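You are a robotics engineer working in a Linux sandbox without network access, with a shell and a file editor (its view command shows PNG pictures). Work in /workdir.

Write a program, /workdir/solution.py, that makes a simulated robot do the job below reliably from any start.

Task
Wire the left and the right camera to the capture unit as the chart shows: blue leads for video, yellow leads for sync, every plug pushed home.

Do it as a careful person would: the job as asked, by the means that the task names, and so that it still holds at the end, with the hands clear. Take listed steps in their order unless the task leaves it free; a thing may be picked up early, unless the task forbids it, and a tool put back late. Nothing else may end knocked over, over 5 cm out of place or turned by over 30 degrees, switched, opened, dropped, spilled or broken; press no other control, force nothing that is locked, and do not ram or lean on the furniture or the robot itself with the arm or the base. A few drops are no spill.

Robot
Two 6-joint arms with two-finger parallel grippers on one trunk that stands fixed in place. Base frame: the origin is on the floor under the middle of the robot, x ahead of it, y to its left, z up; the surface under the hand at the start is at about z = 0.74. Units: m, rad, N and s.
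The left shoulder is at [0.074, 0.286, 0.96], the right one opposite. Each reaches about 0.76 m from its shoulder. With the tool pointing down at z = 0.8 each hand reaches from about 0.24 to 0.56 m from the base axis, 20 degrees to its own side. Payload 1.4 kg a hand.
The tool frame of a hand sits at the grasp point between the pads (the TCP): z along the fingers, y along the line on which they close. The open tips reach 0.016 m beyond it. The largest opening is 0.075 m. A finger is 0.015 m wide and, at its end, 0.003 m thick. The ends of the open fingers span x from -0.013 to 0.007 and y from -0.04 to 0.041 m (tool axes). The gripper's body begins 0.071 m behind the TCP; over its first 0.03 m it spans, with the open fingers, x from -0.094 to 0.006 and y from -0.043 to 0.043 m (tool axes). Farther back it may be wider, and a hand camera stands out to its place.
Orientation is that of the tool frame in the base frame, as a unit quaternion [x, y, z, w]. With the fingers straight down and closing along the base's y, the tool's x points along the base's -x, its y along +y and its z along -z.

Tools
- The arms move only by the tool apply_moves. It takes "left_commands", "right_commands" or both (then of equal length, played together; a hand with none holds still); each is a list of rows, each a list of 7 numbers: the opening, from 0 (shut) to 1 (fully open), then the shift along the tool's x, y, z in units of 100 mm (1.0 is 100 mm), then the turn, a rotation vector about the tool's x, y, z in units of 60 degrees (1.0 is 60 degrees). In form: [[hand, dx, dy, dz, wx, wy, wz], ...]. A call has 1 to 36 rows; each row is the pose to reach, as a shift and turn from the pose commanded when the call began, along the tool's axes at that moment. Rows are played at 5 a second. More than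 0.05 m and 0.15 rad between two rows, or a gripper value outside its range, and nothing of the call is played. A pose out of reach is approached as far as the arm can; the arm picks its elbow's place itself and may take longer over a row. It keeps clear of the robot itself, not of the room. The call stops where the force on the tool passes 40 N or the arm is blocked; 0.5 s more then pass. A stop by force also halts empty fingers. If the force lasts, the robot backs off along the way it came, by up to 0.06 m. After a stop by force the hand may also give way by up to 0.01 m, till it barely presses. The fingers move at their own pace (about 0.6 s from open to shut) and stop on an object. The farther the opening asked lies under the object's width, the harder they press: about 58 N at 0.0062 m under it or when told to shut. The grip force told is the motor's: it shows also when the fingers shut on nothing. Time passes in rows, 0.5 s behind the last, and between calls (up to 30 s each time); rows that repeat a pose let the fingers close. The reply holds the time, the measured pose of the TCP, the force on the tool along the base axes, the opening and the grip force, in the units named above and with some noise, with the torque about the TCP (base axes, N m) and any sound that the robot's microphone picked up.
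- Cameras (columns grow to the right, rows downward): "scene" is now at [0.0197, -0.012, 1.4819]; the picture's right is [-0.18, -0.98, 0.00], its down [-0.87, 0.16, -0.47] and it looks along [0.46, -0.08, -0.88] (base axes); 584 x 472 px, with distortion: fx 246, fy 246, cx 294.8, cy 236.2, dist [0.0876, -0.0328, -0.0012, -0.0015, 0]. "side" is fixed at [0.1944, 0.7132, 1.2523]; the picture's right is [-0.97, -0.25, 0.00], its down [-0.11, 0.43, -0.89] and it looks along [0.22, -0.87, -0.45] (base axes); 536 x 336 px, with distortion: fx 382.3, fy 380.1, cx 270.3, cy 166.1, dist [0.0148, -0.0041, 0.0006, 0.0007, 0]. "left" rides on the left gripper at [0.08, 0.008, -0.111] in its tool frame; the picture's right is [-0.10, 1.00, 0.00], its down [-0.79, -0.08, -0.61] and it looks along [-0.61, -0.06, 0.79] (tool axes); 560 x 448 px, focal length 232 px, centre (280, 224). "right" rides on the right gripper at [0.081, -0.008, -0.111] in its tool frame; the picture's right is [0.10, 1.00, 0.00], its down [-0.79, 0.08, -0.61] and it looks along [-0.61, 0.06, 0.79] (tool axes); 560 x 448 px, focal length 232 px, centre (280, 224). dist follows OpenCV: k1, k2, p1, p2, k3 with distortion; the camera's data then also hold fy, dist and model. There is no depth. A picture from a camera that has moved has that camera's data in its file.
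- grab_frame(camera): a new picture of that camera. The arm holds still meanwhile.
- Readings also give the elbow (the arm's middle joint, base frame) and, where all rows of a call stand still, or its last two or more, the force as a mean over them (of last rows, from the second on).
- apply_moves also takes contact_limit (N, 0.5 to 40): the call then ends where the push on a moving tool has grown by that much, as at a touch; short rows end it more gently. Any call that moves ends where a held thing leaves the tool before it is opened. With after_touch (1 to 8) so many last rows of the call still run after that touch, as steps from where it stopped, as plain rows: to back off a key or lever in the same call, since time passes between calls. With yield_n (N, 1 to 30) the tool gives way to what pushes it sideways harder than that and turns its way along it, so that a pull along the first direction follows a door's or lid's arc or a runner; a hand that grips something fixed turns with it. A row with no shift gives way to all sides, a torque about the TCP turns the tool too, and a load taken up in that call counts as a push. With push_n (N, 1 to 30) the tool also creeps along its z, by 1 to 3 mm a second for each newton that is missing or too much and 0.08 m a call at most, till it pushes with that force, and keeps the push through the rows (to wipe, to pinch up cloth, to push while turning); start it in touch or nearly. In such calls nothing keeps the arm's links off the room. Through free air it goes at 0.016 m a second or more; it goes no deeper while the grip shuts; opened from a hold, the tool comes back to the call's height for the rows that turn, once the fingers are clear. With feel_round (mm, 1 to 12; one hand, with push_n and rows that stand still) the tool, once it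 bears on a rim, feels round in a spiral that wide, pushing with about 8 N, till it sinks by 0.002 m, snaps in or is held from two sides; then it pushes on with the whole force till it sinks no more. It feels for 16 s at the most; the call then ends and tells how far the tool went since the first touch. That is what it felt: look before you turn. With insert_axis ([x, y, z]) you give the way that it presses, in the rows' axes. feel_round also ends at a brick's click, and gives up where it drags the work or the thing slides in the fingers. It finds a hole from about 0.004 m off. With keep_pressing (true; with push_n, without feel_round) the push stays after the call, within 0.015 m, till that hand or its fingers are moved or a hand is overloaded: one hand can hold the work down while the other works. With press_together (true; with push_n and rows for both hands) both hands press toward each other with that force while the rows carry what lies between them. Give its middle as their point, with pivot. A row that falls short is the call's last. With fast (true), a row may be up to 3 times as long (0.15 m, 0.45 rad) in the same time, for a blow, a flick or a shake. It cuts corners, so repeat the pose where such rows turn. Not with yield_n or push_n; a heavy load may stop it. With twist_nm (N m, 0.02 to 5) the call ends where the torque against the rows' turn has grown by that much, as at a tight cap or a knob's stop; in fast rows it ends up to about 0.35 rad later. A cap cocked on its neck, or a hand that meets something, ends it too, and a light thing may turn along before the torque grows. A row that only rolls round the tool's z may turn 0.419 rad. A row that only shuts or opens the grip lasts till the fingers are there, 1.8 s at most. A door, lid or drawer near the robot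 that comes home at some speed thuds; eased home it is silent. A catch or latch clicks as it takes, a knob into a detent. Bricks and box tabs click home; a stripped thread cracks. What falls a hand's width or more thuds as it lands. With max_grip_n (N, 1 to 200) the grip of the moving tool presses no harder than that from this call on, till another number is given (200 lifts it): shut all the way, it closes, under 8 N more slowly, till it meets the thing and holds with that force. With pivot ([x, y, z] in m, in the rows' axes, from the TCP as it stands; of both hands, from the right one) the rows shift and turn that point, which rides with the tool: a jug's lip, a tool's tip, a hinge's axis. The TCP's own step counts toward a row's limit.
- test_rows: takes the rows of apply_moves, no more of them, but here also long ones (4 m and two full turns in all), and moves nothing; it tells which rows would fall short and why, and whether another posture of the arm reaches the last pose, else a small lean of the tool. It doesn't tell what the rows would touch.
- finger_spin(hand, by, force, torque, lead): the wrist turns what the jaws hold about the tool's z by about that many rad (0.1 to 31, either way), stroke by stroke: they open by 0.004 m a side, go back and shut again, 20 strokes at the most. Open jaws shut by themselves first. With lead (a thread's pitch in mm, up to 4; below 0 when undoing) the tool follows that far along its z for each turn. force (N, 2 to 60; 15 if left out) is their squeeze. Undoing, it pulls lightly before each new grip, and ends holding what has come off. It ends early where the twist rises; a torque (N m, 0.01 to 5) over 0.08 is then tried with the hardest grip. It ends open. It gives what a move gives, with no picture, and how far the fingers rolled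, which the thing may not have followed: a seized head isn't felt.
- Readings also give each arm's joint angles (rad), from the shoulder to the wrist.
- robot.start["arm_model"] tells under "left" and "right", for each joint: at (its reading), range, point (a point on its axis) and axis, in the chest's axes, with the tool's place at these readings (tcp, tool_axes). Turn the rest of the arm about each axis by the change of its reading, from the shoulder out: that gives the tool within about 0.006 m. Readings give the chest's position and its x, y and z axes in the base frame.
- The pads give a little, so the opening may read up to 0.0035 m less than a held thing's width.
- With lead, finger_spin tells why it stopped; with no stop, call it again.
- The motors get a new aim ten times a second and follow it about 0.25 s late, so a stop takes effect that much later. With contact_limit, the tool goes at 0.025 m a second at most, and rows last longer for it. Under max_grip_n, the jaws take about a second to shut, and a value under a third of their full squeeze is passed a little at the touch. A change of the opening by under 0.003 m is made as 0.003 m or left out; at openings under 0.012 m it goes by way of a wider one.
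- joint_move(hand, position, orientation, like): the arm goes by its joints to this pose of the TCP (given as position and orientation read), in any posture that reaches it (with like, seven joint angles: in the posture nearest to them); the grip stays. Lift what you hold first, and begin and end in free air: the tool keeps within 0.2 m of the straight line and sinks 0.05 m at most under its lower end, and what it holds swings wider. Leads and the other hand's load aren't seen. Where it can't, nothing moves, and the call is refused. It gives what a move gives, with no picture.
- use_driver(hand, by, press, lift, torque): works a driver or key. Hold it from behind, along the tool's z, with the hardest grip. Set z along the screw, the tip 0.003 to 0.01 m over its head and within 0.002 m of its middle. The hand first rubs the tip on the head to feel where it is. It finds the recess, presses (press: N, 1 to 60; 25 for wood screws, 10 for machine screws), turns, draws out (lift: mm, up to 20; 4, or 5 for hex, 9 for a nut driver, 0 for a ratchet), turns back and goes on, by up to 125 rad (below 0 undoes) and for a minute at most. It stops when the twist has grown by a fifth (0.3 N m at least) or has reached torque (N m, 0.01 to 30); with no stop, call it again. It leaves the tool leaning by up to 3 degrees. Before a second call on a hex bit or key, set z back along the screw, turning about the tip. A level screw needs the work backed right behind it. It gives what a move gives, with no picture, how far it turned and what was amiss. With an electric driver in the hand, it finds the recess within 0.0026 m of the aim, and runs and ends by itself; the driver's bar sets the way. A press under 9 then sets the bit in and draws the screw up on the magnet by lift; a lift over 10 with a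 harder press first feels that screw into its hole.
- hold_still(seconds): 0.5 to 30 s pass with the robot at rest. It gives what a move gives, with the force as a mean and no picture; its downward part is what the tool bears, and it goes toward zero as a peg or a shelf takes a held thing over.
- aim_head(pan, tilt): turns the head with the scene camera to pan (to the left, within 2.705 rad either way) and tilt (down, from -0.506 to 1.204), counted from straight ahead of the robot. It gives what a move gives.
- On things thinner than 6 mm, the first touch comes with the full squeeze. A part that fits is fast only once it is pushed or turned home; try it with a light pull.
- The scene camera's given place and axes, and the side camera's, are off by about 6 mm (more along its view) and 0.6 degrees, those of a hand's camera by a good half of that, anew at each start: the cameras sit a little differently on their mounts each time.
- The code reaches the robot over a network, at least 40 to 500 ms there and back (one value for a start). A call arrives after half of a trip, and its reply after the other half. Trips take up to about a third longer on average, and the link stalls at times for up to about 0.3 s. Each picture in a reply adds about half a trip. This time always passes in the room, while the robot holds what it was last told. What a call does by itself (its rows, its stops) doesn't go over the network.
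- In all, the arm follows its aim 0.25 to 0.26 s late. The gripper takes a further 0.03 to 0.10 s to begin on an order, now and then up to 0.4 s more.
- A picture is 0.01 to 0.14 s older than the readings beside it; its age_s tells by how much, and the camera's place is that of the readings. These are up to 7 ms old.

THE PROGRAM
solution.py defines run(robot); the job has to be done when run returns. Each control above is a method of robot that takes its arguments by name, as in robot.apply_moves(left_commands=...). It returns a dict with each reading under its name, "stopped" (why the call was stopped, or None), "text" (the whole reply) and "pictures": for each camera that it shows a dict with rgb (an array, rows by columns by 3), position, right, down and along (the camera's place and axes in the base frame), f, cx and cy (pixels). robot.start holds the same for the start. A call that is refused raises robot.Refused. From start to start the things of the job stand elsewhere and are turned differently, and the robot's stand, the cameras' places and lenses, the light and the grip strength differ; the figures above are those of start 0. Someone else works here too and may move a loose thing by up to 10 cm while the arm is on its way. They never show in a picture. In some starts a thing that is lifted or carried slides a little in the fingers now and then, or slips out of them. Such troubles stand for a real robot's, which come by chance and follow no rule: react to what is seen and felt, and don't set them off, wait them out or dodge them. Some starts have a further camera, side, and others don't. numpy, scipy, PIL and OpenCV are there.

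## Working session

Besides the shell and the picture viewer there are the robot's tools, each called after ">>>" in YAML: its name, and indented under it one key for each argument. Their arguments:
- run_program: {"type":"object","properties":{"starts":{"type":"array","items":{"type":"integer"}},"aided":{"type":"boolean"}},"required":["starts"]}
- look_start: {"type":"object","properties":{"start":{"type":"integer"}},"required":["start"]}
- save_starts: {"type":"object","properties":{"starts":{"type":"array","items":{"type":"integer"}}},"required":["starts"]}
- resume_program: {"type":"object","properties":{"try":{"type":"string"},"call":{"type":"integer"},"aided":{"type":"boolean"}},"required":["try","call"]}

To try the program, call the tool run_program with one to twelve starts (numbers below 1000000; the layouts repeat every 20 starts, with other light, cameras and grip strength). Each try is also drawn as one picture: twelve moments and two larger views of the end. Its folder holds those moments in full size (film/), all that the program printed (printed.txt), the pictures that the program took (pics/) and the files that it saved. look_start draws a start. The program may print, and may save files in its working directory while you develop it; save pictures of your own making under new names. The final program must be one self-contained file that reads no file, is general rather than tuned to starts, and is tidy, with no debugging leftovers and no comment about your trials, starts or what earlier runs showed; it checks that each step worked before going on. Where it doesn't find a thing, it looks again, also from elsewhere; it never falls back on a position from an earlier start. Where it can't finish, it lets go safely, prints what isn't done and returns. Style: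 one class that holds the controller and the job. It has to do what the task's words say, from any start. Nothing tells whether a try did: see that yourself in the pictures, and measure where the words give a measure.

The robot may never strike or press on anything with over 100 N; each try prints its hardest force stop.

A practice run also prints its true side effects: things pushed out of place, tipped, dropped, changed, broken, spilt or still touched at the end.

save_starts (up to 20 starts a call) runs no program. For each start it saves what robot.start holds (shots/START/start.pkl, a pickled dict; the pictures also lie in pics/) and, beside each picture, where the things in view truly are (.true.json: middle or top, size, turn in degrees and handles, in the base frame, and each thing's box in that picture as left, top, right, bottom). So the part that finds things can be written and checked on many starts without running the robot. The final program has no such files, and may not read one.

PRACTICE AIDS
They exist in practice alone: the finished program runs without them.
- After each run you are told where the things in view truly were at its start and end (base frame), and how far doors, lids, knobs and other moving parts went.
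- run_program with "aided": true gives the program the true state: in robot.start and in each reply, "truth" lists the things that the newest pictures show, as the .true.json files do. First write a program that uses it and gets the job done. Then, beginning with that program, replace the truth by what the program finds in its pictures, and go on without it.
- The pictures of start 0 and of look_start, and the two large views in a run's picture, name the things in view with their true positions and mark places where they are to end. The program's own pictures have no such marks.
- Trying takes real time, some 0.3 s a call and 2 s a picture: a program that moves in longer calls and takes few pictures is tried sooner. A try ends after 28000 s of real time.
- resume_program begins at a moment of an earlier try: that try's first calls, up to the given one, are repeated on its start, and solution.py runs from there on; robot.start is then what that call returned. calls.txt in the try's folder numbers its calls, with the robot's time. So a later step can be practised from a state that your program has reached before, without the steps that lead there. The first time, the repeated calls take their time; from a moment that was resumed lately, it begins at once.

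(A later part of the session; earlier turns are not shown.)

```bash
cd /workdir && cat src/p6_motion.py
```

```text
# ---------------------------------------------------------------- the job

TRAVEL_HEIGHT = TABLE + 0.135
ROW_UNITS = np.r_[[0.1] * 3, [np.pi / 3] * 3]
# Where a plug is aimed, across and up from the socket's middle, try after try.
SEARCH = np.array([(0, 0.5), (0, 0.5), (0, 0.5), (0, 2.3), (0, -1.3), (0, 0.5), (1.8, 0.5), (-1.8, 0.5)]) / 1000
# The pushes that drive a plug home: their force, and the height of its line above the socket.
PUSHES = [(20, -0.006), (24, -0.006), (29, -0.006), (29, -0.012), (35, -0.006), (35, 0.0)]
# Shifts and tilts of a camera from which the rig is sought anew when it fits a picture badly.
NUDGES = [np.r_[0, 0, 0, tilt, 0] for tilt in product((0, -0.026, 0.026), repeat=2)] + [
    sign * 0.008 * way for sign in (1, -1) for way in np.eye(6)[:2]]
SURVEY_SHIFTS = np.array([(0, 0, 0), (0, 0.08, 0), (0.02, -0.05, 0.02)])
ROUNDS = 40


class Setback(Exception):
    """A step did not work; the job goes on from a fresh look."""


class Wiring:
    """The controller of both arms and the job that they do."""

    def __init__(self, robot):
        self.robot = robot
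        self.arms = {hand: new_arm(robot.start, hand) for hand in HANDS}
        self.rig = None
        self.leads = []
        self.depths = {}          # for each socket with a plug in it, how far that is from home
        self.tried = []           # the grips taken since a plug last went home
        self.grip = None          # the grip in use
        self.snapped = False

    # ------------------------------------------------------------ moving

    def note(self, reply):
        for hand, arm in self.arms.items():
            read = frame(reply[hand + "_position"], quaternion_axes(reply[hand + "_orientation"]))
            note_joints(arm, np.array(reply[hand + "_joint angles"])[MOVING_JOINTS], read)
            arm.width, arm.force = reply[hand + "_grip_width"], np.array(reply[hand + "_contact_force"])
        self.snapped |= "snap" in str(reply.get("heard"))
        return reply

    def anchor(self, arm):
        """Make the commanded pose known: it becomes the pose that the motors have."""
        aim = np.clip(arm.q, arm.limits[:, 0] + 0.01, arm.limits[:, 1] - 0.01)
        pose = forward(arm, aim)[0]
        turn = rotation_vector(pose[:3, :3] @ rotation(Y * np.pi))
        angle = np.linalg.norm(turn)
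        (x, y, z), w = turn * np.sinc(angle / 2 / np.pi) / 2, np.cos(angle / 2)
        arm.aim = aim
        with suppress(self.robot.Refused):
            self.note(self.robot.joint_move(hand=arm.hand, position=pose[:3, 3].tolist(), orientation=[-z, w, x, -y],
                                            like=np.insert(aim, 2, 0.0).tolist()))

    def play(self, arm, aims, pace=0.04):
        """Send the motors' aim through these joint angles; tells whether it got to the end."""
        path = [arm.aim]
        for aim in aims:
            aim = np.clip(aim, arm.limits[:, 0] + 0.002, arm.limits[:, 1] - 0.002)
            speeds = np.array([forward(arm, q)[1] @ (aim - path[-1]) for q in np.linspace(path[-1], aim, 5)])
            rows = max(np.linalg.norm(speeds[:, :3], axis=1).max() / pace,
                       np.linalg.norm(speeds[:, 3:], axis=1).max() / 0.135)
            path += list(np.linspace(path[-1], aim, int(rows) + 2)[1:])
        path = path[1:]
        while path:
            back = inverse(forward(arm, arm.aim)[0])
            steps = [untwist(back @ forward(arm, q)[0]) for q in path[:36]]
            count = next((i for i, step in enumerate(steps) if np.linalg.norm(step[3:]) > 1.6), len(steps))
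            rows = [[arm.opening, *(step / ROW_UNITS).tolist()] for step in steps[:count]]
            reply = self.note(self.robot.apply_moves(**{arm.hand + "_commands": rows}))
            if reply["stopped"] or "out of reach" in reply["text"] or np.abs(arm.q - path[count - 1]).max() > 0.25:
                for each in self.arms.values():     # a stop resets the commands of both arms
                    self.anchor(each)
                return False
            arm.aim, path = path[count - 1], path[count:]
        return True

    def aim_for(self, arm, q, way):
        """The aim that draws the links to q when they come there this way."""
        return q + np.where(way > 0, arm.trail[1] + BACKLASH, arm.trail[0] - BACKLASH)

    def joints_for(self, arm, pose, near=None):
        q = solve_joints(arm, pose, near)
        if joint_margin(arm, q) < 0:
            raise Setback(f"a pose is out of the {arm.hand} arm's reach")
        return q

    def follow(self, arm, path, pace=0.04, rest=3):
        """Draw the links through these joint angles; tells the way that each was last drawn."""
        aims, last, way = [arm.aim], arm.q - arm.slack, np.zeros(6)
        for q in path:
            moves = np.abs(q - last) > 0.0007
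            way = np.where(moves, q - last, way)
            aims.append(np.where(moves, self.aim_for(arm, q, way), aims[-1]))
            last = np.where(moves, q, last)
        if self.play(arm, aims[1:] + aims[-1:] * rest, pace):
            return way
        if np.abs(arm.q - path[-1]).max() > 0.06:
            raise Setback(f"the {arm.hand} arm was stopped")
        return np.zeros(6)

    def line(self, arm, pose, step=0.02):
        """Joint angles along the straight way from here to this pose."""
        start, path = true_tool(arm), [arm.q - arm.slack]
        gap = pose_gap(start, pose)
        count = max(np.linalg.norm(gap[:3]) / step, np.linalg.norm(gap[3:]) / 0.2)
        for part in np.linspace(0, 1, int(count) + 2)[1:]:
            between = frame(start[:3, 3] + part * gap[:3], rotation(part * gap[3:]) @ start[:3, :3])
            path.append(self.joints_for(arm, between, path[-1]))
        return path[1:]

    def glide(self, arm, pose):
        self.follow(arm, self.line(arm, pose), 0.025)

    def creep(self, arm, pose, step, learn=False):
        """One slow, even stroke: the sticky joints land better so than after small corrections."""
        before = arm.q
        way = self.follow(arm, self.line(arm, pose, step), 0.012)
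        for row, sign in enumerate((-1, 1) if learn else ()):
            trail = sign * np.clip(sign * (arm.aim - arm.q), 0.1 * STICTION, STICTION + 0.015)
            drawn = (sign * way > 0) & (sign * (arm.q - before) > 0.008)
            arm.trail[row] += 0.5 * drawn * (trail - arm.trail[row])

    def travel(self, arm, pose):
        """Go to a pose by way of a height that is clear of everything."""
        def raised(q):
            for height in TRAVEL_HEIGHT - np.array([0, 0.02, 0.04]):
                tool = shifted(true_tool(arm, q), X * max(0.0, -trunk_room(arm, q)))
                high = solve_joints(arm, shifted(tool, Z * max(0.0, height - tool[2, 3])), q)
                if joint_margin(arm, high) >= 0:
                    return high
            return q
        arm.trim = np.eye(4)
        goal = self.joints_for(arm, pose)
        up, over = raised(arm.q), raised(goal)
        self.follow(arm, [up, up, *map(raised, np.linspace(up, over, 4)[1:-1]), over, over, goal])

    def press(self, arm, goal, point, force):
        """Push for a moment toward a pose; each joint is aimed as far beyond it as its share of the force needs."""
        jacobian, tool = true_jacobian(arm), true_tool(arm)
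        q = self.joints_for(arm, goal, arm.q)
        aim = self.aim_for(arm, q, np.linalg.solve(jacobian, np.r_[force, 0, 0, 0]))
        torques = jacobian.T @ np.r_[force, np.cross(point - tool[:3, 3], force)]
        self.play(arm, [aim + torques / STIFFNESS] * 3 + [aim] * 2, 0.045)

    def set_opening(self, arm, width):
        arm.opening = float(np.clip(width / FULL_OPENING, 0, 1))
        if not self.play(arm, [arm.aim] * 3):
            self.play(arm, [arm.aim] * 3)

    def inner_first(self):
        return sorted(self.arms.values(), key=lambda arm: SIDE[arm.hand] * true_tool(arm)[1, 3])

    def park(self, arm):
        arm.opening = 1.0
        self.view_pose(arm, (0.27, 0.44, 0.97), 0, 30)

    # ------------------------------------------------------------ looking

    def look(self, arm):
        picture = self.robot.grab_frame(camera=arm.hand)["pictures"][arm.hand]
        view = new_view(picture, arm.gains)
        view.pose, view.hidden = true_camera(arm), grown(gripper_mask(view, arm.mount, arm.width), 4)
        view.colours = lead_colours(view)
        return view

    def measure_mount(self, arm, picture):
        """Find how the camera sits on the hand from the outline of the open fingers."""
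        view = new_view(picture)
        fit = fit_outline(view, edges_outline(view, finger_edges(arm.width)), inverse(nominal_mount(arm.hand)),
                          spread(0.003, 0.35), [10, 8, 5, 3, 2, 2])
        if fit.share > 0.5:
            arm.mount = inverse(fit.pose)
        view.pose, view.hidden = true_camera(arm), grown(gripper_mask(view, arm.mount, arm.width), 8)
        arm.gains = colour_gains(view)
        return fit.share > 0.5

    def search_rig(self, view):
        """Where the rig seems to stand in this picture, found without knowing it beforehand."""
        for roll, pitch in ((0, 0), (1, 0), (-1, 0), (0, 1), (0, -1), (1, 1), (1, -1), (-1, 1), (-1, -1)):
            fits = [(fit_rig(view, guess, spread(0.01, 4), [6, 5, 3, 2, 2]), guess)
                    for guess in rig_guesses(view, np.radians([5.0 * roll, 5.0 * pitch, 0]), 4)]
            fit, guess = max(fits, key=lambda pair: pair[0].hits)
            if fit.hits > 150 and fit.share > 0.65:
                return view.pose @ fit.pose @ inverse(view.pose) @ guess
        return None

    def sight_rig(self, arm, view, start=np.zeros(6)):
        """Correct the arm's model, and the picture's pose, by the rig as the picture shows it."""
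        covariance = camera_covariance(arm)
        blur = view.f * np.sqrt(np.trace(covariance[:3, :3]) / 0.2 ** 2 + np.trace(covariance[3:, 3:]))
        fit = fit_rig(view, self.rig, 2 * covariance, [int(np.clip(2 * blur, 3, 6)), 3, 2, 2], start)
        if fit.share < 0.9:
            fit = max([fit] + [fit_rig(view, self.rig, 2 * covariance + spread(0.002, 1), [4, 3, 2, 2], start + nudge)
                               for nudge in NUDGES], key=lambda fit: fit.hits)
        if fit.hits < 25 or fit.share < 0.45:
            return False
        view.pose = view.pose @ inverse(fit.pose)
        calibrate(arm, view.pose, fit.information)
        return True

    def view_pose(self, arm, place, lean, yaw=0.0):
        """Go to a pose that is given for the left arm, and mirrored for the right."""
        self.travel(arm, hand_pose(np.multiply(place, [1, SIDE[arm.hand], 1]), np.radians(yaw) * SIDE[arm.hand],
                                   np.radians(lean)))

    def view_from(self, arm, place, lean, yaw=0.0):
        self.view_pose(arm, place, lean, yaw)
        return self.look(arm)

    def find_rig(self, arm):
        """Find the rig with this arm's camera and calibrate the arm on it."""
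        for place, lean in (((0.42, 0.20, 0.98), 15), ((0.40, 0.16, 0.94), 30), ((0.36, 0.26, 1.02), 20)):
            view = self.view_from(arm, place, lean)
            seen = self.search_rig(view)
            if seen is not None:
                if self.rig is None:
                    self.rig = level_pose([*seen[:2, 3], TABLE], heading(seen))
                if self.sight_rig(arm, view, untwist(inverse(view.pose) @ seen @ inverse(self.rig) @ view.pose)):
                    return
        raise Setback(f"the {arm.hand} camera does not find the capture unit")

    def get_ready(self):
        """Calibrate both arms."""
        for arm in self.arms.values():
            self.anchor(arm)
        for arm in self.inner_first():
            self.view_pose(arm, (0.30, 0.30, 0.99), 0)
        for arm in self.arms.values():
            self.find_rig(arm)
            self.sight_rig(arm, self.view_from(arm, (0.42, 0.20, 0.86), 35, -15))
            self.sight_rig(arm, self.view_from(arm, (0.36, 0.25, 0.88), 25, 45))
            self.view_pose(arm, (0.30, 0.30, 0.99), 0)

    def socket_pose(self, socket):
        return self.rig @ frame(socket_place(*socket))

    def plug_depth(self, views, socket):
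        """How far the plug in a socket is from home, or None if there is none."""
        kind, mouth = socket[2], self.socket_pose(socket)
        if colour_evidence(views, kind)(carry(mouth, patch(-0.025, -0.013, 0, 0.004))).mean() < 0.6:
            return None
        fits = [fit_plug(view, kind, [mouth @ frame(-X * out)], [0.002, 0.0005, 0.0005], [1, 1, 1], [3, 2, 2])
                for view in views for out in (0, 0.005, 0.010)]
        return -(inverse(mouth) @ max(fits, key=lambda fit: fit.hits).pose)[0, 3]

    def survey(self, shift):
        """Look the table over from four places, and find the leads and what is in the sockets."""
        views = []
        for arm in self.inner_first():
            arm.opening = 1.0
            for place, lean in (((0.42, 0.20, 0.98), 15), ((0.30, 0.24, 0.99), 0)):
                views.append(self.view_from(arm, place + shift, lean))
                self.sight_rig(arm, views[-1])
        self.depths = {socket: depth for socket in SOCKETS if (depth := self.plug_depth(views, socket)) is not None}
        for view in views:
            for box in RIG_BOXES:
                mask = np.zeros_like(view.hidden)
                fill_hull(mask, pixels(view, carry(self.rig, box_corners(box))))
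                view.hidden |= grown(mask, 2)
        tints = table_map(views, 0.005)
        self.leads = [lead for kind in (VIDEO, SYNC) for lead in find_leads(
            views, tints[kind], kind, {socket: self.socket_pose(socket) for socket in self.depths if socket[2] == kind})]
```

```bash
cd /workdir && cat src/p7_handling.py
```

```text
    # ------------------------------------------------------------ taking and leaving the leads

    def hover(self, grip):
        """Bring the hand over its grip, with the other arm out of the way, and look."""
        for arm in self.arms.values():
            if arm is not grip.arm:
                self.park(arm)
        self.grip, grip.arm.opening = grip, grip.opening / FULL_OPENING
        self.travel(grip.arm, shifted(grip.pose, HOVER + Z * 0.01))
        self.creep(grip.arm, shifted(grip.pose, Z * 0.022), 0.004, learn=True)
        return self.look(grip.arm)

    def touch_down(self, arm, pose):
        """Lower the fingertips till something stops them; tells how far above the pose that was."""
        for depth in (0.003, 0.006, 0.009):
            self.creep(arm, shifted(pose, -Z * depth), 0.003)
            low = (carry(true_tool(arm), FINGER_TIP) - carry(pose, FINGER_TIP))[2]
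            self.trace('touch', depth, pose_gap(pose, true_tool(arm)), arm.force / 1000)
            if low + depth > 0.0025 or arm.force[2] > 9:
                break
        if arm.force[2] > 9:
            self.play(arm, [(arm.q + arm.aim) / 2])
        arm.trim = arm.trim @ inverse(true_camera(arm)) @ shifted(true_camera(arm), -Z * min(low, 0.004))
        return low

    def landing(self, grip, plug):
        """The hand's pose on a plug as it is now seen. To plug it in, the hand dips as the plug's nose does."""
        spot, dip = plug_spot(plug) @ frame(X * 0.013 * plug[2, 0]), np.degrees(np.arcsin(-plug[2, 0]))
        for less in (dip, dip / 2, 0) if grip.direct and dip > 7 else (0,):
            pose = grip_pose(spot, np.subtract(grip.style, (0, less, 0)), grip.opening)
            if self.reaches(grip.arm, pose, -0.003) and (not less or self.hand_room(pose, grip.opening) > 0.004):
                return pose
        return frame(pose[:3, 3], grip.pose[:3, :3])

    def land_on_plug(self, grip):
        """Set the open fingers down astride a plug on the table; gives the plug's pose."""
        arm, kind, view = grip.arm, grip.kind, self.hover(grip)
        fit = fit_lying_plug(view, kind, grip.end.pose, 0.005, [8, 5, 3, 2])
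        self.trace('hover', fit.hits, fit.share, untwist(inverse(grip.end.pose) @ fit.pose))
        if fit.hits < 18 or fit.share < 0.5:
            raise Setback(f"a {KIND_NAME[kind]} plug is no longer where it was seen")
        plug, bias = fit.pose, np.zeros(3)
        for _ in range(3):
            grip.pose = self.landing(grip, plug)
            low = self.touch_down(arm, shifted(grip.pose, bias))
            # The table's true height tells where along the line of sight the plug lies.
            sight, rise = plug[:3, 3] - view.pose[:3, 3], min(low, 0.004)
            plug = shifted(plug, sight * (TABLE + PLUG_HEIGHT + rise - plug[2, 3]) / sight[2] - Z * rise)
            view = self.look(arm)
            fit = fit_lying_plug(view, kind, plug, 0.003, [6, 4, 3, 2])
            plug = fit.pose
            miss = (carry(true_tool(arm), FINGER_TIP) - carry(self.landing(grip, plug), FINGER_TIP)) * [1, 1, 0]
            along, aside, _ = miss @ plug_spot(plug)[:3, :3]
            self.trace('down', fit.hits, fit.share, fit.step, np.array([along, aside, low]))
            if fit.hits < 10 or fit.share < 0.4:
                raise Setback(f"a {KIND_NAME[kind]} plug is not between the fingers")
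            if abs(aside) < 0.0055 and (-0.005 < along < 0.0035 and low < 0.0055 if grip.direct
                                        else abs(along) < 0.007 and low < 0.009):
                return plug
            bias -= 0.5 * miss
            self.glide(arm, shifted(grip.pose, HOVER))
        raise Setback("the fingers do not land beside the plug")

    def turn_over(self, grip):
        """The held plug lay on its side: set it down with the hand rolled, this way and that in turn."""
        sense = (-1) ** sum(other.direct and other.socket == grip.socket for other in self.tried)
        for tilt in (50 * sense, -50 * sense):
            style = (grip.style[0], LEAN, tilt)
            spots = self.better_spots(grip.lead, grip.end, [grip.arm], style, straightness=0)
            if spots:
                pose = grip_pose(spots[0], style, grip.opening)
                self.travel(grip.arm, shifted(pose, HOVER))
                grip.pose = pose
                self.creep(grip.arm, shifted(pose, Z * 0.001), 0.004)
                self.trace('turned', tilt, spots[0][:3, 3], np.degrees(heading(spots[0])).round())
                return

    def grasp_plug(self, grip):
        """Take hold of a plug on the table; gives its pose in the tool's frame."""
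        arm, plug = grip.arm, self.land_on_plug(grip)
        plug = inverse(true_tool(arm)) @ plug
        for _ in range(3):
            self.set_opening(arm, 0)
            self.trace('shut', arm.width)
            if grip.direct and grip.kind == VIDEO and abs(arm.width - EDGEWISE_WIDTH) < 0.001:
                self.turn_over(grip)
                raise Setback("a video plug lay on its side")
            spare = arm.width - GRIPPED_WIDTH[grip.kind]
            if (-0.0012 if grip.direct else -0.004) < spare < 0.0012:
                along = plug[:3, 0] * [1, 0, 1] / np.linalg.norm(plug[[0, 2], 0])
                return frame(carry(plug, -X * 0.019) * [1, 0, 1] + 0.019 * along,
                             np.column_stack([along, Y, np.cross(along, Y)]))
            self.set_opening(arm, grip.opening)
            if spare > 0 and not grip.direct:       # another cable is caught too: grip above it
                self.creep(arm, shifted(true_tool(arm), Z * 0.005), 0.002)
        raise Setback("the fingers did not close on the plug as they should")

    def grasp_cable(self, grip):
        kind, view = grip.kind, self.hover(grip)
        asides = np.arange(-0.008, 0.0081, 0.001)
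        stripe = patch(-0.012, 0.012, 0, 0.002) + Z * CABLE_RADIUS
        uv = pixels(view, carry(grip.spot, stripe + np.outer(asides, Y)[:, None]))
        seen = in_sight(view, uv)
        cover = (sample(view.colours[kind], uv) * seen).sum(1) / np.maximum(seen.sum(1), 15)
        self.trace('cable', cover.max(), asides[cover.argmax()])
        if cover.max() < 0.5:
            raise Setback(f"a {KIND_NAME[kind]} cable is no longer where it was seen")
        grip.pose = shifted(grip.pose, grip.spot[:3, 1] * asides[cover > 0.9 * cover.max()].mean())
        if self.touch_down(grip.arm, grip.pose) > 0.007:
            raise Setback("the fingers came down on something")
        self.set_opening(grip.arm, 0)
        self.trace('shut', grip.arm.width)
        if not 0.0015 < grip.arm.width < 0.0065:
            raise Setback("the fingers did not close on the cable")

    def release(self, arm, opening):
        """Open the fingers where they are, and rise."""
        self.play(arm, [arm.q])
        self.set_opening(arm, opening)
        self.glide(arm, shifted(true_tool(arm), Z * 0.04))

    def shift(self, grip, goal):
        """Carry a plug or a cable low over the table to this pose of the hand, and leave it there."""
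        arm = grip.arm
        if grip.index:
            self.grasp_cable(grip)
        else:
            self.grasp_plug(grip)
        goal = shifted(goal, Z * np.clip(pose_gap(grip.pose, true_tool(arm))[2], 0, 0.008))
        self.glide(arm, shifted(grip.pose, Z * 0.022))
        self.glide(arm, shifted(goal, Z * 0.022))
        self.creep(arm, shifted(goal, Z * 0.001), 0.006)
        self.release(arm, grip.opening)

    def let_go(self):
        """After a setback: lay what is held back on the table, and bring the hand up."""
        grip, self.grip = self.grip, None
        if grip is None:
            return
        arm = grip.arm
        with suppress(Setback, self.robot.Refused):
            if arm.opening == 0 and arm.width > 0.0015 and true_tool(arm)[2, 3] > grip.pose[2, 3] + 0.012:
                self.travel(arm, shifted(grip.pose, HOVER))
                self.creep(arm, shifted(grip.pose, Z * 0.003), 0.006)
        with suppress(Setback, self.robot.Refused):
            self.release(arm, grip.opening)

    # ------------------------------------------------------------ plugging in

    def hand_at(self, socket, depth, aside=(0, 0)):
        """The hand's pose that has the held plug's tip so deep in a socket."""
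        return self.socket_pose(socket) @ frame([depth - NOSE_LENGTH, *aside]) @ inverse(self.grip.held)

    def tip_depth(self, socket):
        return carry(inverse(self.socket_pose(socket)) @ true_tool(self.grip.arm) @ self.grip.held, X * NOSE_LENGTH)[0]

    def push(self, socket, depth, force, height=0.0):
        mouth = self.socket_pose(socket)
        self.press(self.grip.arm, self.hand_at(socket, depth), mouth[:3, 3] + Z * height, force * mouth[:3, 0])
        self.trace('push', force, untwist(inverse(mouth) @ true_tool(self.grip.arm) @ self.grip.held @ frame(X * NOSE_LENGTH)), self.snapped)

    def sight_sockets(self):
        """With a plug in the hand: check that it is still there, and take the hand's place from the rig."""
        arm = self.grip.arm
        view = self.look(arm)
        if abs(arm.width - GRIPPED_WIDTH[self.grip.kind]) > 0.002:
            raise Setback("the plug has slipped from the fingers")
        if not self.sight_rig(arm, view):
            raise Setback("the sockets are not in sight")
        return view

    def sight_plug(self, socket, doubt=0.0002):
        """See how the plug sits in the fingers; doubt is how unsure that is along the plug."""
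        arm, view = self.grip.arm, self.sight_sockets()
        view.hidden[:] = 0
        guesses = [true_tool(arm) @ self.grip.held @ twist([-0.012, 0, up, 0, pitch, 0]) @ frame(X * 0.012)
                   for up, pitch in product((0, -0.004, 0.004), (0, -0.2, 0.2, -0.45, 0.45))]
        fit = fit_plug(view, self.grip.kind, guesses, [doubt, 0.0005, 0.0015], [1, 4, 1], [5, 3, 2, 2], trust=1.5)
        self.grip.held = inverse(true_tool(arm)) @ fit.pose
        slid = untwist(inverse(USUAL_HOLD) @ self.grip.held)
        room = self.hand_room(self.hand_at(socket, NOSE_LENGTH), arm.width)
        self.trace('held', fit.hits, fit.share, fit.step, slid, np.array([room]))
        if fit.score < 0.08 or slid[0] > 0.014 or abs(slid[4]) > 0.3 or room < 0.001:
            raise Setback("the plug has slid in the fingers")

    def feel_face(self, socket):
        """Touch the face above the socket with the plug's tip: that tells how far from the camera the plug is."""
        arm = self.grip.arm
        self.sight_plug(socket, 0.001)
        for depth in (0.008, 0.016):
            self.creep(arm, self.hand_at(socket, depth, (0, 0.013)), 0.004)
            self.trace('feel', depth, np.array([self.tip_depth(socket)]), arm.force / 1000)
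            if self.tip_depth(socket) < depth - 0.004:
                view = self.sight_sockets()
                plug = true_tool(arm) @ self.grip.held
                sight = plug[:3, 3] - view.pose[:3, 3]
                self.trace('face', np.array([self.tip_depth(socket)]))
                plug = shifted(plug, -sight * self.tip_depth(socket) / (sight @ self.rig[:3, 0]))
                self.grip.held = inverse(true_tool(arm)) @ plug
                return

    def enter(self, socket, aside):
        """One stroke at a socket; tells whether the tip has gone in."""
        arm = self.grip.arm
        self.glide(arm, self.hand_at(socket, -0.03, aside))
        self.creep(arm, self.hand_at(socket, -0.012, aside), 0.004, learn=True)
        self.sight_plug(socket)
        self.snapped = False
        self.creep(arm, self.hand_at(socket, 0.004, aside), 0.002)
        self.trace('stroke', aside, untwist(inverse(self.socket_pose(socket)) @ true_tool(arm) @ self.grip.held @ frame(X * NOSE_LENGTH)))
        self.push(socket, 0.008, 8, -0.003)
        return self.tip_depth(socket) > 0.0022

    def pull_out(self, socket):
        for force in (8, 14, 20, 26):
            self.push(socket, 0.003, -force, 0.006)
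            if self.tip_depth(socket) < 0.002:
                return
        self.release(self.grip.arm, self.grip.opening)
        raise Setback(f"a plug sticks in {socket_name(socket)}")

    def plug_in(self, grip, socket):
        """Take a plug from the table, find its socket's opening and push the plug till it snaps home."""
        arm = grip.arm
        grip.held = self.grasp_plug(grip)
        self.travel(arm, self.hand_at(socket, -0.04, (0, 0.013)))
        try:
            for attempt, aside in enumerate(SEARCH):
                if attempt in (0, 2, 5):
                    if attempt:
                        self.glide(arm, self.hand_at(socket, -0.03, (0, 0.013)))
                    self.feel_face(socket)
                if self.enter(socket, aside):
                    for force, height in PUSHES:
                        self.push(socket, NOSE_LENGTH, force, height)
                        if self.snapped:
                            self.tried = []
                            return self.release(arm, 0.027)
                    self.pull_out(socket)
            raise Setback(f"the plug does not go into {socket_name(socket)}")
        except Setback:
            if arm.opening == 0:
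                self.glide(arm, shifted(true_tool(arm), -0.03 * self.rig[:3, 0]))
            raise

    def unplug(self, socket):
        """Draw a plug out of its socket and lay it on the table before it."""
        arm, mouth = self.arms_for(socket)[0], self.socket_pose(socket)
        pose = mouth @ frame(-X * self.depths[socket]) @ inverse(USUAL_HOLD)
        grip = Record(arm=arm, kind=socket[2], pose=pose, opening=0.027, held=USUAL_HOLD)
        self.sight_rig(arm, self.hover(grip))
        self.creep(arm, pose, 0.003)
        self.set_opening(arm, 0)
        if abs(arm.width - GRIPPED_WIDTH[socket[2]]) > 0.002:
            raise Setback(f"the fingers did not close on the plug in {socket_name(socket)}")
        self.pull_out(socket)
        self.glide(arm, self.hand_at(socket, -0.04))
        grip.pose = grip_pose(plug_spot(mouth @ frame(-X * 0.07)))
        self.glide(arm, shifted(grip.pose, HOVER))
        self.creep(arm, shifted(grip.pose, Z * 0.002), 0.006)
        self.release(arm, grip.opening)
```

```bash
cd /workdir && cat src/p8_plan.py src/p9_run.py dev/hooks.py dev/x_job.py
```

```text
    # ------------------------------------------------------------ choosing what to do

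    def reaches(self, arm, pose, spare=0.0):
        q = solve_joints(arm, pose)
        return joint_margin(arm, q) > 0.05 + 10 * spare and trunk_room(arm, q) > spare

    def arms_for(self, socket):
        """The arms that can bring a plug to this socket, the one on its side first."""
        mouth = self.socket_pose(socket)
        return [arm for arm in sorted(self.arms.values(), key=lambda arm: -SIDE[arm.hand] * mouth[1, 3]) if all(
            self.reaches(arm, mouth @ frame(X * depth) @ inverse(USUAL_HOLD), 0.005) for depth in (-0.06, 0.005))]

    def hand_room(self, pose, opening):
        """How far the hand is from the rig and from the plugs in it, at this pose and above it."""
        points = carry(inverse(self.rig) @ pose, hand_points(opening))[:, None]
        boxes = np.array(RIG_BOXES + [socket_place(*socket) + [[-0.045, -0.008, 0], [0, 0.008, 0.007]]
                                      for socket in self.depths])
        outside = np.maximum(np.maximum(boxes[:, 0] - Z - points, points - boxes[:, 1]), 0)
        return np.linalg.norm(outside, axis=2).min()

    def fits(self, arm, pose, opening, spare=0.0):
        """Whether the hand can come down to this pose."""
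        return (self.hand_room(pose, opening) > 0.006 + spare
                and all(self.reaches(arm, shifted(pose, up), spare) for up in (0, HOVER + Z * 0.01)))

    def clutter(self, lead):
        return np.vstack([np.zeros((0, 3))] + [lead_points(other) for other in self.leads if other is not lead])

    def wishes(self, lead):
        """The loose plugs of a lead, each with a cost and a socket that it may go to."""
        loose = sorted((end for end in lead.ends if not end.socket), key=lambda end: end.pose[1, 3])
        for end in lead.ends:
            if end.socket:
                return [(-0.7, other, partner(end.socket)) for other in loose if partner(end.socket) not in self.depths]
        # The leads nearest to the rig go first, since the loops of the wired ones cover that place.
        # Going to the unit first gathers a lead's slack into a bow, which may leave the table's near edge.
        middle, wishes = carry(inverse(self.rig), lead.path).mean(0), []
        bowing = np.interp(lead.path[:, 0].min(), [0.24, 0.33], [2.5, 0.7])
        for hand in HANDS:
            if all(socket[1:] != (hand, lead.kind) for socket in self.depths):
                inner, outer = loose[::SIDE[hand]]
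                cost = -8 * middle[0] - 2 * SIDE[hand] * middle[1]
                wishes += [(cost, outer, ("camera", hand, lead.kind)), (cost + bowing, inner, ("unit", hand, lead.kind))]
        return wishes

    def grips(self, lead, end, socket):
        """All grips that bring a plug nearer to its socket, each with a cost; they may yet be out of reach.

        A direct grip plugs it in. The others, on the plug or so many strides along its cable, move it on the table.
        """
        path, clutter, plugging = path_from(lead, end), self.clutter(lead), self.arms_for(socket)
        unsure = sum(other[2] == lead.kind for other in self.depths) in (1, 2) and np.interp(lead.lead_by, [0, 10], [1.5, 0])
        sorts = [(False, index, CARRY_STYLES, 1.0 + 0.01 * index + 0.3 * (index > 7) + 40 * (path[index, 2] - TABLE))
                 for index in range(3, len(path) - 12, 2)]
        if end.doubt is not None:
            sorts += [(True, 0, PLUG_IN_STYLES, unsure), (False, 0, CARRY_STYLES, 0.7)]
        for direct, index, styles, cost in sorts:
            spot = cable_spot(path, index) if index else plug_spot(end.pose)
            width = 2 * CABLE_RADIUS if index else GRIPPED_WIDTH[lead.kind]
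            gap = side_room(spot, clutter) - width / 2
            if gap < 0.0075 and (direct or index):
                continue
            cost += np.interp(gap, [-0.003, 0, 0.007, 0.011, 0.015], [0.9, 0.45, 0.3, 0.1, 0])
            alike = [other for other in self.tried if (other.direct, other.index > 0) == (direct, index > 0)]
            near = [other for other in alike if np.linalg.norm(other.spot[:3, 3] - spot[:3, 3]) < 0.015]
            cost += 0.15 * sum(other.socket == socket for other in alike) + 0.2 * len(near)
            for style, arm in product(styles, plugging if direct else self.arms.values()):
                turn, lean, tilt = style
                slant = abs(np.sin(np.radians(turn)))
                opening = width + 0.014 * slant + 2 * np.clip(gap - 0.007 - 0.007 * slant, 0.004, 0.005 if tilt else 0.008)
                yield Record(
                    lead=lead, kind=lead.kind, end=end, socket=socket, direct=direct, index=index, spot=spot, arm=arm, style=style,
                    opening=opening,
                    cost=cost + 0.5 * slant + 0.05 * (abs(turn) > 90) + 0.05 * (lean != LEAN)
                    + (0.03 if index else 0.012) * abs(tilt) + 0.6 * max(0, -SIDE[arm.hand] * spot[1, 3])
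                    + 0.15 * sum((other.style, other.arm.hand) == (style, arm.hand) for other in near))

    def slack_left(self, lead, end, index, place):
        """How much cable is left over if this point of it is brought to a place."""
        path = path_from(lead, end)
        if not any(other.socket for other in lead.ends):
            return 1.0
        return (len(path) - 6 - index) * STRIDE - np.linalg.norm(place[:2] - path[-6, :2])

    def better_spots(self, lead, end, arms, style=(0, LEAN, 0), straightness=0.75):
        """Free spots nearby at which one of these arms could take a plug with ease, the best first."""
        spot, clutter = plug_spot(end.pose), self.clutter(lead)
        trunk, steps, ranked = path_from(lead, end)[22], np.arange(-0.2, 0.21, 0.02), []
        for x, y, turn in product(steps, steps, np.radians(np.arange(-75, 76, 15))):
            goal = spot @ level_pose((x, y, 0), turn)
            chord, effort = goal[:2, 3] - trunk[:2], np.linalg.norm([x, y, 0.08 * turn]) + max(-x, 0)
            if (effort > 0.03 and chord @ goal[:2, 0] > straightness * np.linalg.norm(chord) and abs(goal[1, 3]) < 0.45
                    and 0.26 < goal[0, 3] < self.rig[0, 3] - 0.06 and self.slack_left(lead, end, 0, goal[:3, 3]) > 0.02):
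                room = side_room(goal, clutter, 0.03, 0.025)
                if room > 0.018:
                    ranked.append((effort - 5 * min(room, 0.04), goal))
        goals = (goal for _, goal in sorted(ranked, key=lambda pair: pair[0])[:600]
                 if any(self.fits(arm, grip_pose(goal, style, 0.03), 0.03, 0.008) for arm in arms))
        return list(islice(goals, 60))

    def pulls(self, grip):
        """Shifts of a grip on the cable that would draw its plug into the open, the best first."""
        path, clutter, ranked = path_from(grip.lead, grip.end), self.clutter(grip.lead), []
        for count, angle in product((7, 10, 13, 16, 20, 25), np.radians([0, 30, -30, 60, -60, 85, -85])):
            way = -(grip.spot @ level_pose(0, angle))[:3, 0] * STRIDE
            track = np.vstack([path[:grip.index], path[grip.index] + np.outer(np.arange(count + 2), way)])
            plug, place = cable_spot(track, count) @ frame(X * (BODY_LENGTH - 0.015)), track[grip.index + count]
            room = min(side_room(plug, clutter) - 0.015, self.hand_room(grip_pose(plug), 0.03), 0.02)
            if room > 0 and place[0] > 0.25 and self.slack_left(grip.lead, grip.end, grip.index, place) > 0.02:
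                ranked.append((0.0005 * count - room - 0.1 * min(self.rig[0, 3] - place[0], 0.12)
                               - 0.3 * min(plug[0, 3], 0.28), count * way))
        return [shift for _, shift in sorted(ranked, key=lambda pair: pair[0])]

    def faults(self):
        """The sockets whose plug is not home, or whose lead runs to a wrong socket."""
        faults = [socket for socket, depth in self.depths.items() if depth > 0.0022]
        for lead in self.leads:
            sockets = sorted((end.socket for end in lead.ends if end.socket), reverse=True)
            if sockets and partner(sockets[0]) not in sockets and (sockets[1:] or partner(sockets[0]) in self.depths):
                faults.append(sockets[0])
        return faults

    def advance(self):
        """Do the most promising thing: put a fault right, put a plug in, or move one to where that can be done."""
        for socket in self.faults():
            if self.arms_for(socket):
                self.trace('UNPLUG', socket)
                return self.unplug(socket)
        spots, options = {}, [(cost + grip.cost, grip) for lead in self.leads for cost, end, socket in self.wishes(lead)
                              for grip in self.grips(lead, end, socket)]
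        for cost, grip in sorted(options, key=lambda option: option[0]):
            grip.pose = grip_pose(grip.spot, grip.style, grip.opening)
            if not self.fits(grip.arm, grip.pose, grip.opening):
                continue
            if grip.direct:
                self.tried.append(grip)
                self.trace('PLUG IN', round(cost, 2), grip.socket, grip.arm.hand, grip.style, grip.opening, grip.end.pose[:3, 3], np.degrees(heading(grip.end.pose)).round())
                return self.plug_in(grip, grip.socket)
            if grip.index > 7:
                goals = [shifted(grip.pose, shift) for shift in self.pulls(grip)]
            else:
                wish = (id(grip.end), grip.socket)
                if wish not in spots:
                    spots[wish] = self.better_spots(grip.lead, grip.end, self.arms_for(grip.socket))
                goals = [spot @ inverse(plug_spot(grip.end.pose)) @ grip.pose for spot in spots[wish]]
            for goal in goals:
                if self.fits(grip.arm, goal, grip.opening, 0.003):
                    self.tried.append(grip)
                    self.trace('SHIFT', round(cost, 2), grip.socket, grip.arm.hand, grip.index, grip.style, grip.opening, grip.end.pose[:3, 3], np.degrees(heading(grip.end.pose)).round(), pose_gap(grip.pose, goal))
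                    return self.shift(grip, goal)
        raise Setback("no plug can be taken as the leads lie")

    def work(self):
        self.note(self.robot.start)
        for arm in self.arms.values():
            self.measure_mount(arm, self.robot.start["pictures"][arm.hand])
        ready, setbacks = False, 0
        for _ in range(ROUNDS):
            try:
                if not ready:
                    self.get_ready()
                    ready = True
                self.survey(SURVEY_SHIFTS[setbacks % len(SURVEY_SHIFTS)])
                if len(self.depths) == len(SOCKETS) and not self.faults():
                    break
                self.advance()
                self.grip, setbacks = None, 0
            except (Setback, self.robot.Refused) as setback:
                print("Setback:", setback)
                self.trace('SETBACK', setback)
                setbacks += self.grip is None
                self.let_go()
        for arm in self.inner_first():
            with suppress(Setback, self.robot.Refused):
                self.park(arm)
        for socket in SOCKETS:
            if socket not in self.depths or socket in self.faults():
                print("Not done:", socket_name(socket), "is not wired as the chart shows")


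def run(robot):
    Wiring(robot).work()


import pickle, time
np.set_printoptions(precision=4, suppress=True, linewidth=200)


class Logged:
    def __init__(s, robot):
        s.r, s.start, s.Refused, s.log = robot, robot.start, robot.Refused, []

    def __getattr__(s, name):
        def call(**kw):
            try:
                reply = getattr(s.r, name)(**kw)
            except s.r.Refused as e:
                s.log.append((name, kw, {'refused': str(e)}))
                raise
            keep = dict(reply)
            if keep.get('pictures'):
                keep['pictures'] = {k: {**p, 'rgb': cv2.imencode('.png', np.asarray(p['rgb']))[1]} for k, p in keep['pictures'].items()}
            s.log.append((name, kw, keep))
            return reply
        return call

    def save(s):
        pickle.dump((dict(s.start), s.log), open('log.pkl', 'wb'))


def draw_survey(w, tints, name):
    im = np.ascontiguousarray(np.clip(np.dstack([tints[VIDEO] * 255, tints[SYNC] * 220 + tints[VIDEO] * 110, tints[SYNC] * 255]) * 0.7, 0, 255).astype(np.uint8))
    mp = lambda p: tuple(((p[:2] - MAP_CORNER) / MAP_STEP).round().astype(int)[::-1].tolist())
    for b in RIG_BOXES:
        cv2.polylines(im, [cv2.convexHull(np.array([mp(p) for p in carry(w.rig, box_corners(b))]))], True, (255, 255, 255), 1)
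    for i, L in enumerate(w.leads):
        col = [(0, 0, 255), (0, 255, 0), (255, 0, 255), (255, 255, 255)][i]
        cv2.polylines(im, [np.array([mp(p) for p in L.path])], False, col, 1)
        for e in L.ends:
            P = e.pose
            cv2.arrowedLine(im, mp(P[:3, 3] - P[:3, 0] * .028), mp(P[:3, 3] + P[:3, 0] * .013), col if e.doubt is not None else (128, 128, 128), 1, tipLength=.3)
    cv2.imwrite(name, im[::-1, ::-1][20:265, 40:580])


_table_map = table_map
def table_map(views, height):
    out = _table_map(views, height)
    if len(views) > 1:
        Dev.tints, Dev.views = out, views
    return out


class Dev(Wiring):
    n = 0

    def trace(self, *a):
        print(len(self.robot.log), *[(x * 1000).round(1) if isinstance(x, np.ndarray) else round(x, 4) if isinstance(x, float) else x for x in a], file=self.out, flush=True)

    def look(self, arm):
        v = Wiring.look(self, arm); v.call = len(self.robot.log) - 1
        return v

    def survey(self, shift):
        Wiring.survey(self, shift)
        self.states.append(dict(call=len(self.robot.log), rig=self.rig, seated=set(self.depths), depths=dict(self.depths), leads=self.leads, tried=[Record(**{**vars(g), 'arm': Record(hand=g.arm.hand), 'lead': None}) for g in self.tried], arms=copy.deepcopy(self.arms),
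                                views=[(v.call, v.pose, np.packbits(v.hidden > 0)) for v in Dev.views]))
        draw_survey(self, Dev.tints, 'map%02d.png' % self.n)
        self.trace('SURVEY', self.n, ' | '.join('%d c%.0f by%.0f %s' % (L.kind, L.cost - sum(e.doubt for e in L.ends if e.socket), L.lead_by, ''.join('S' if e.socket else 'H' if e.doubt is None else 'p' for e in L.ends)) for L in self.leads), np.array(list(self.depths.values())))
        self.n += 1


import copy


def run(robot):
    robot = Logged(robot)
    w = Dev(robot); w.out = open('trace.txt', 'w'); w.states = []
    try:
        w.work()
    finally:
        robot.save(); w.out.close(); pickle.dump(w.states, open('states.pkl', 'wb'))
        print('seated', len(w.depths), 'surveys', w.n)
```

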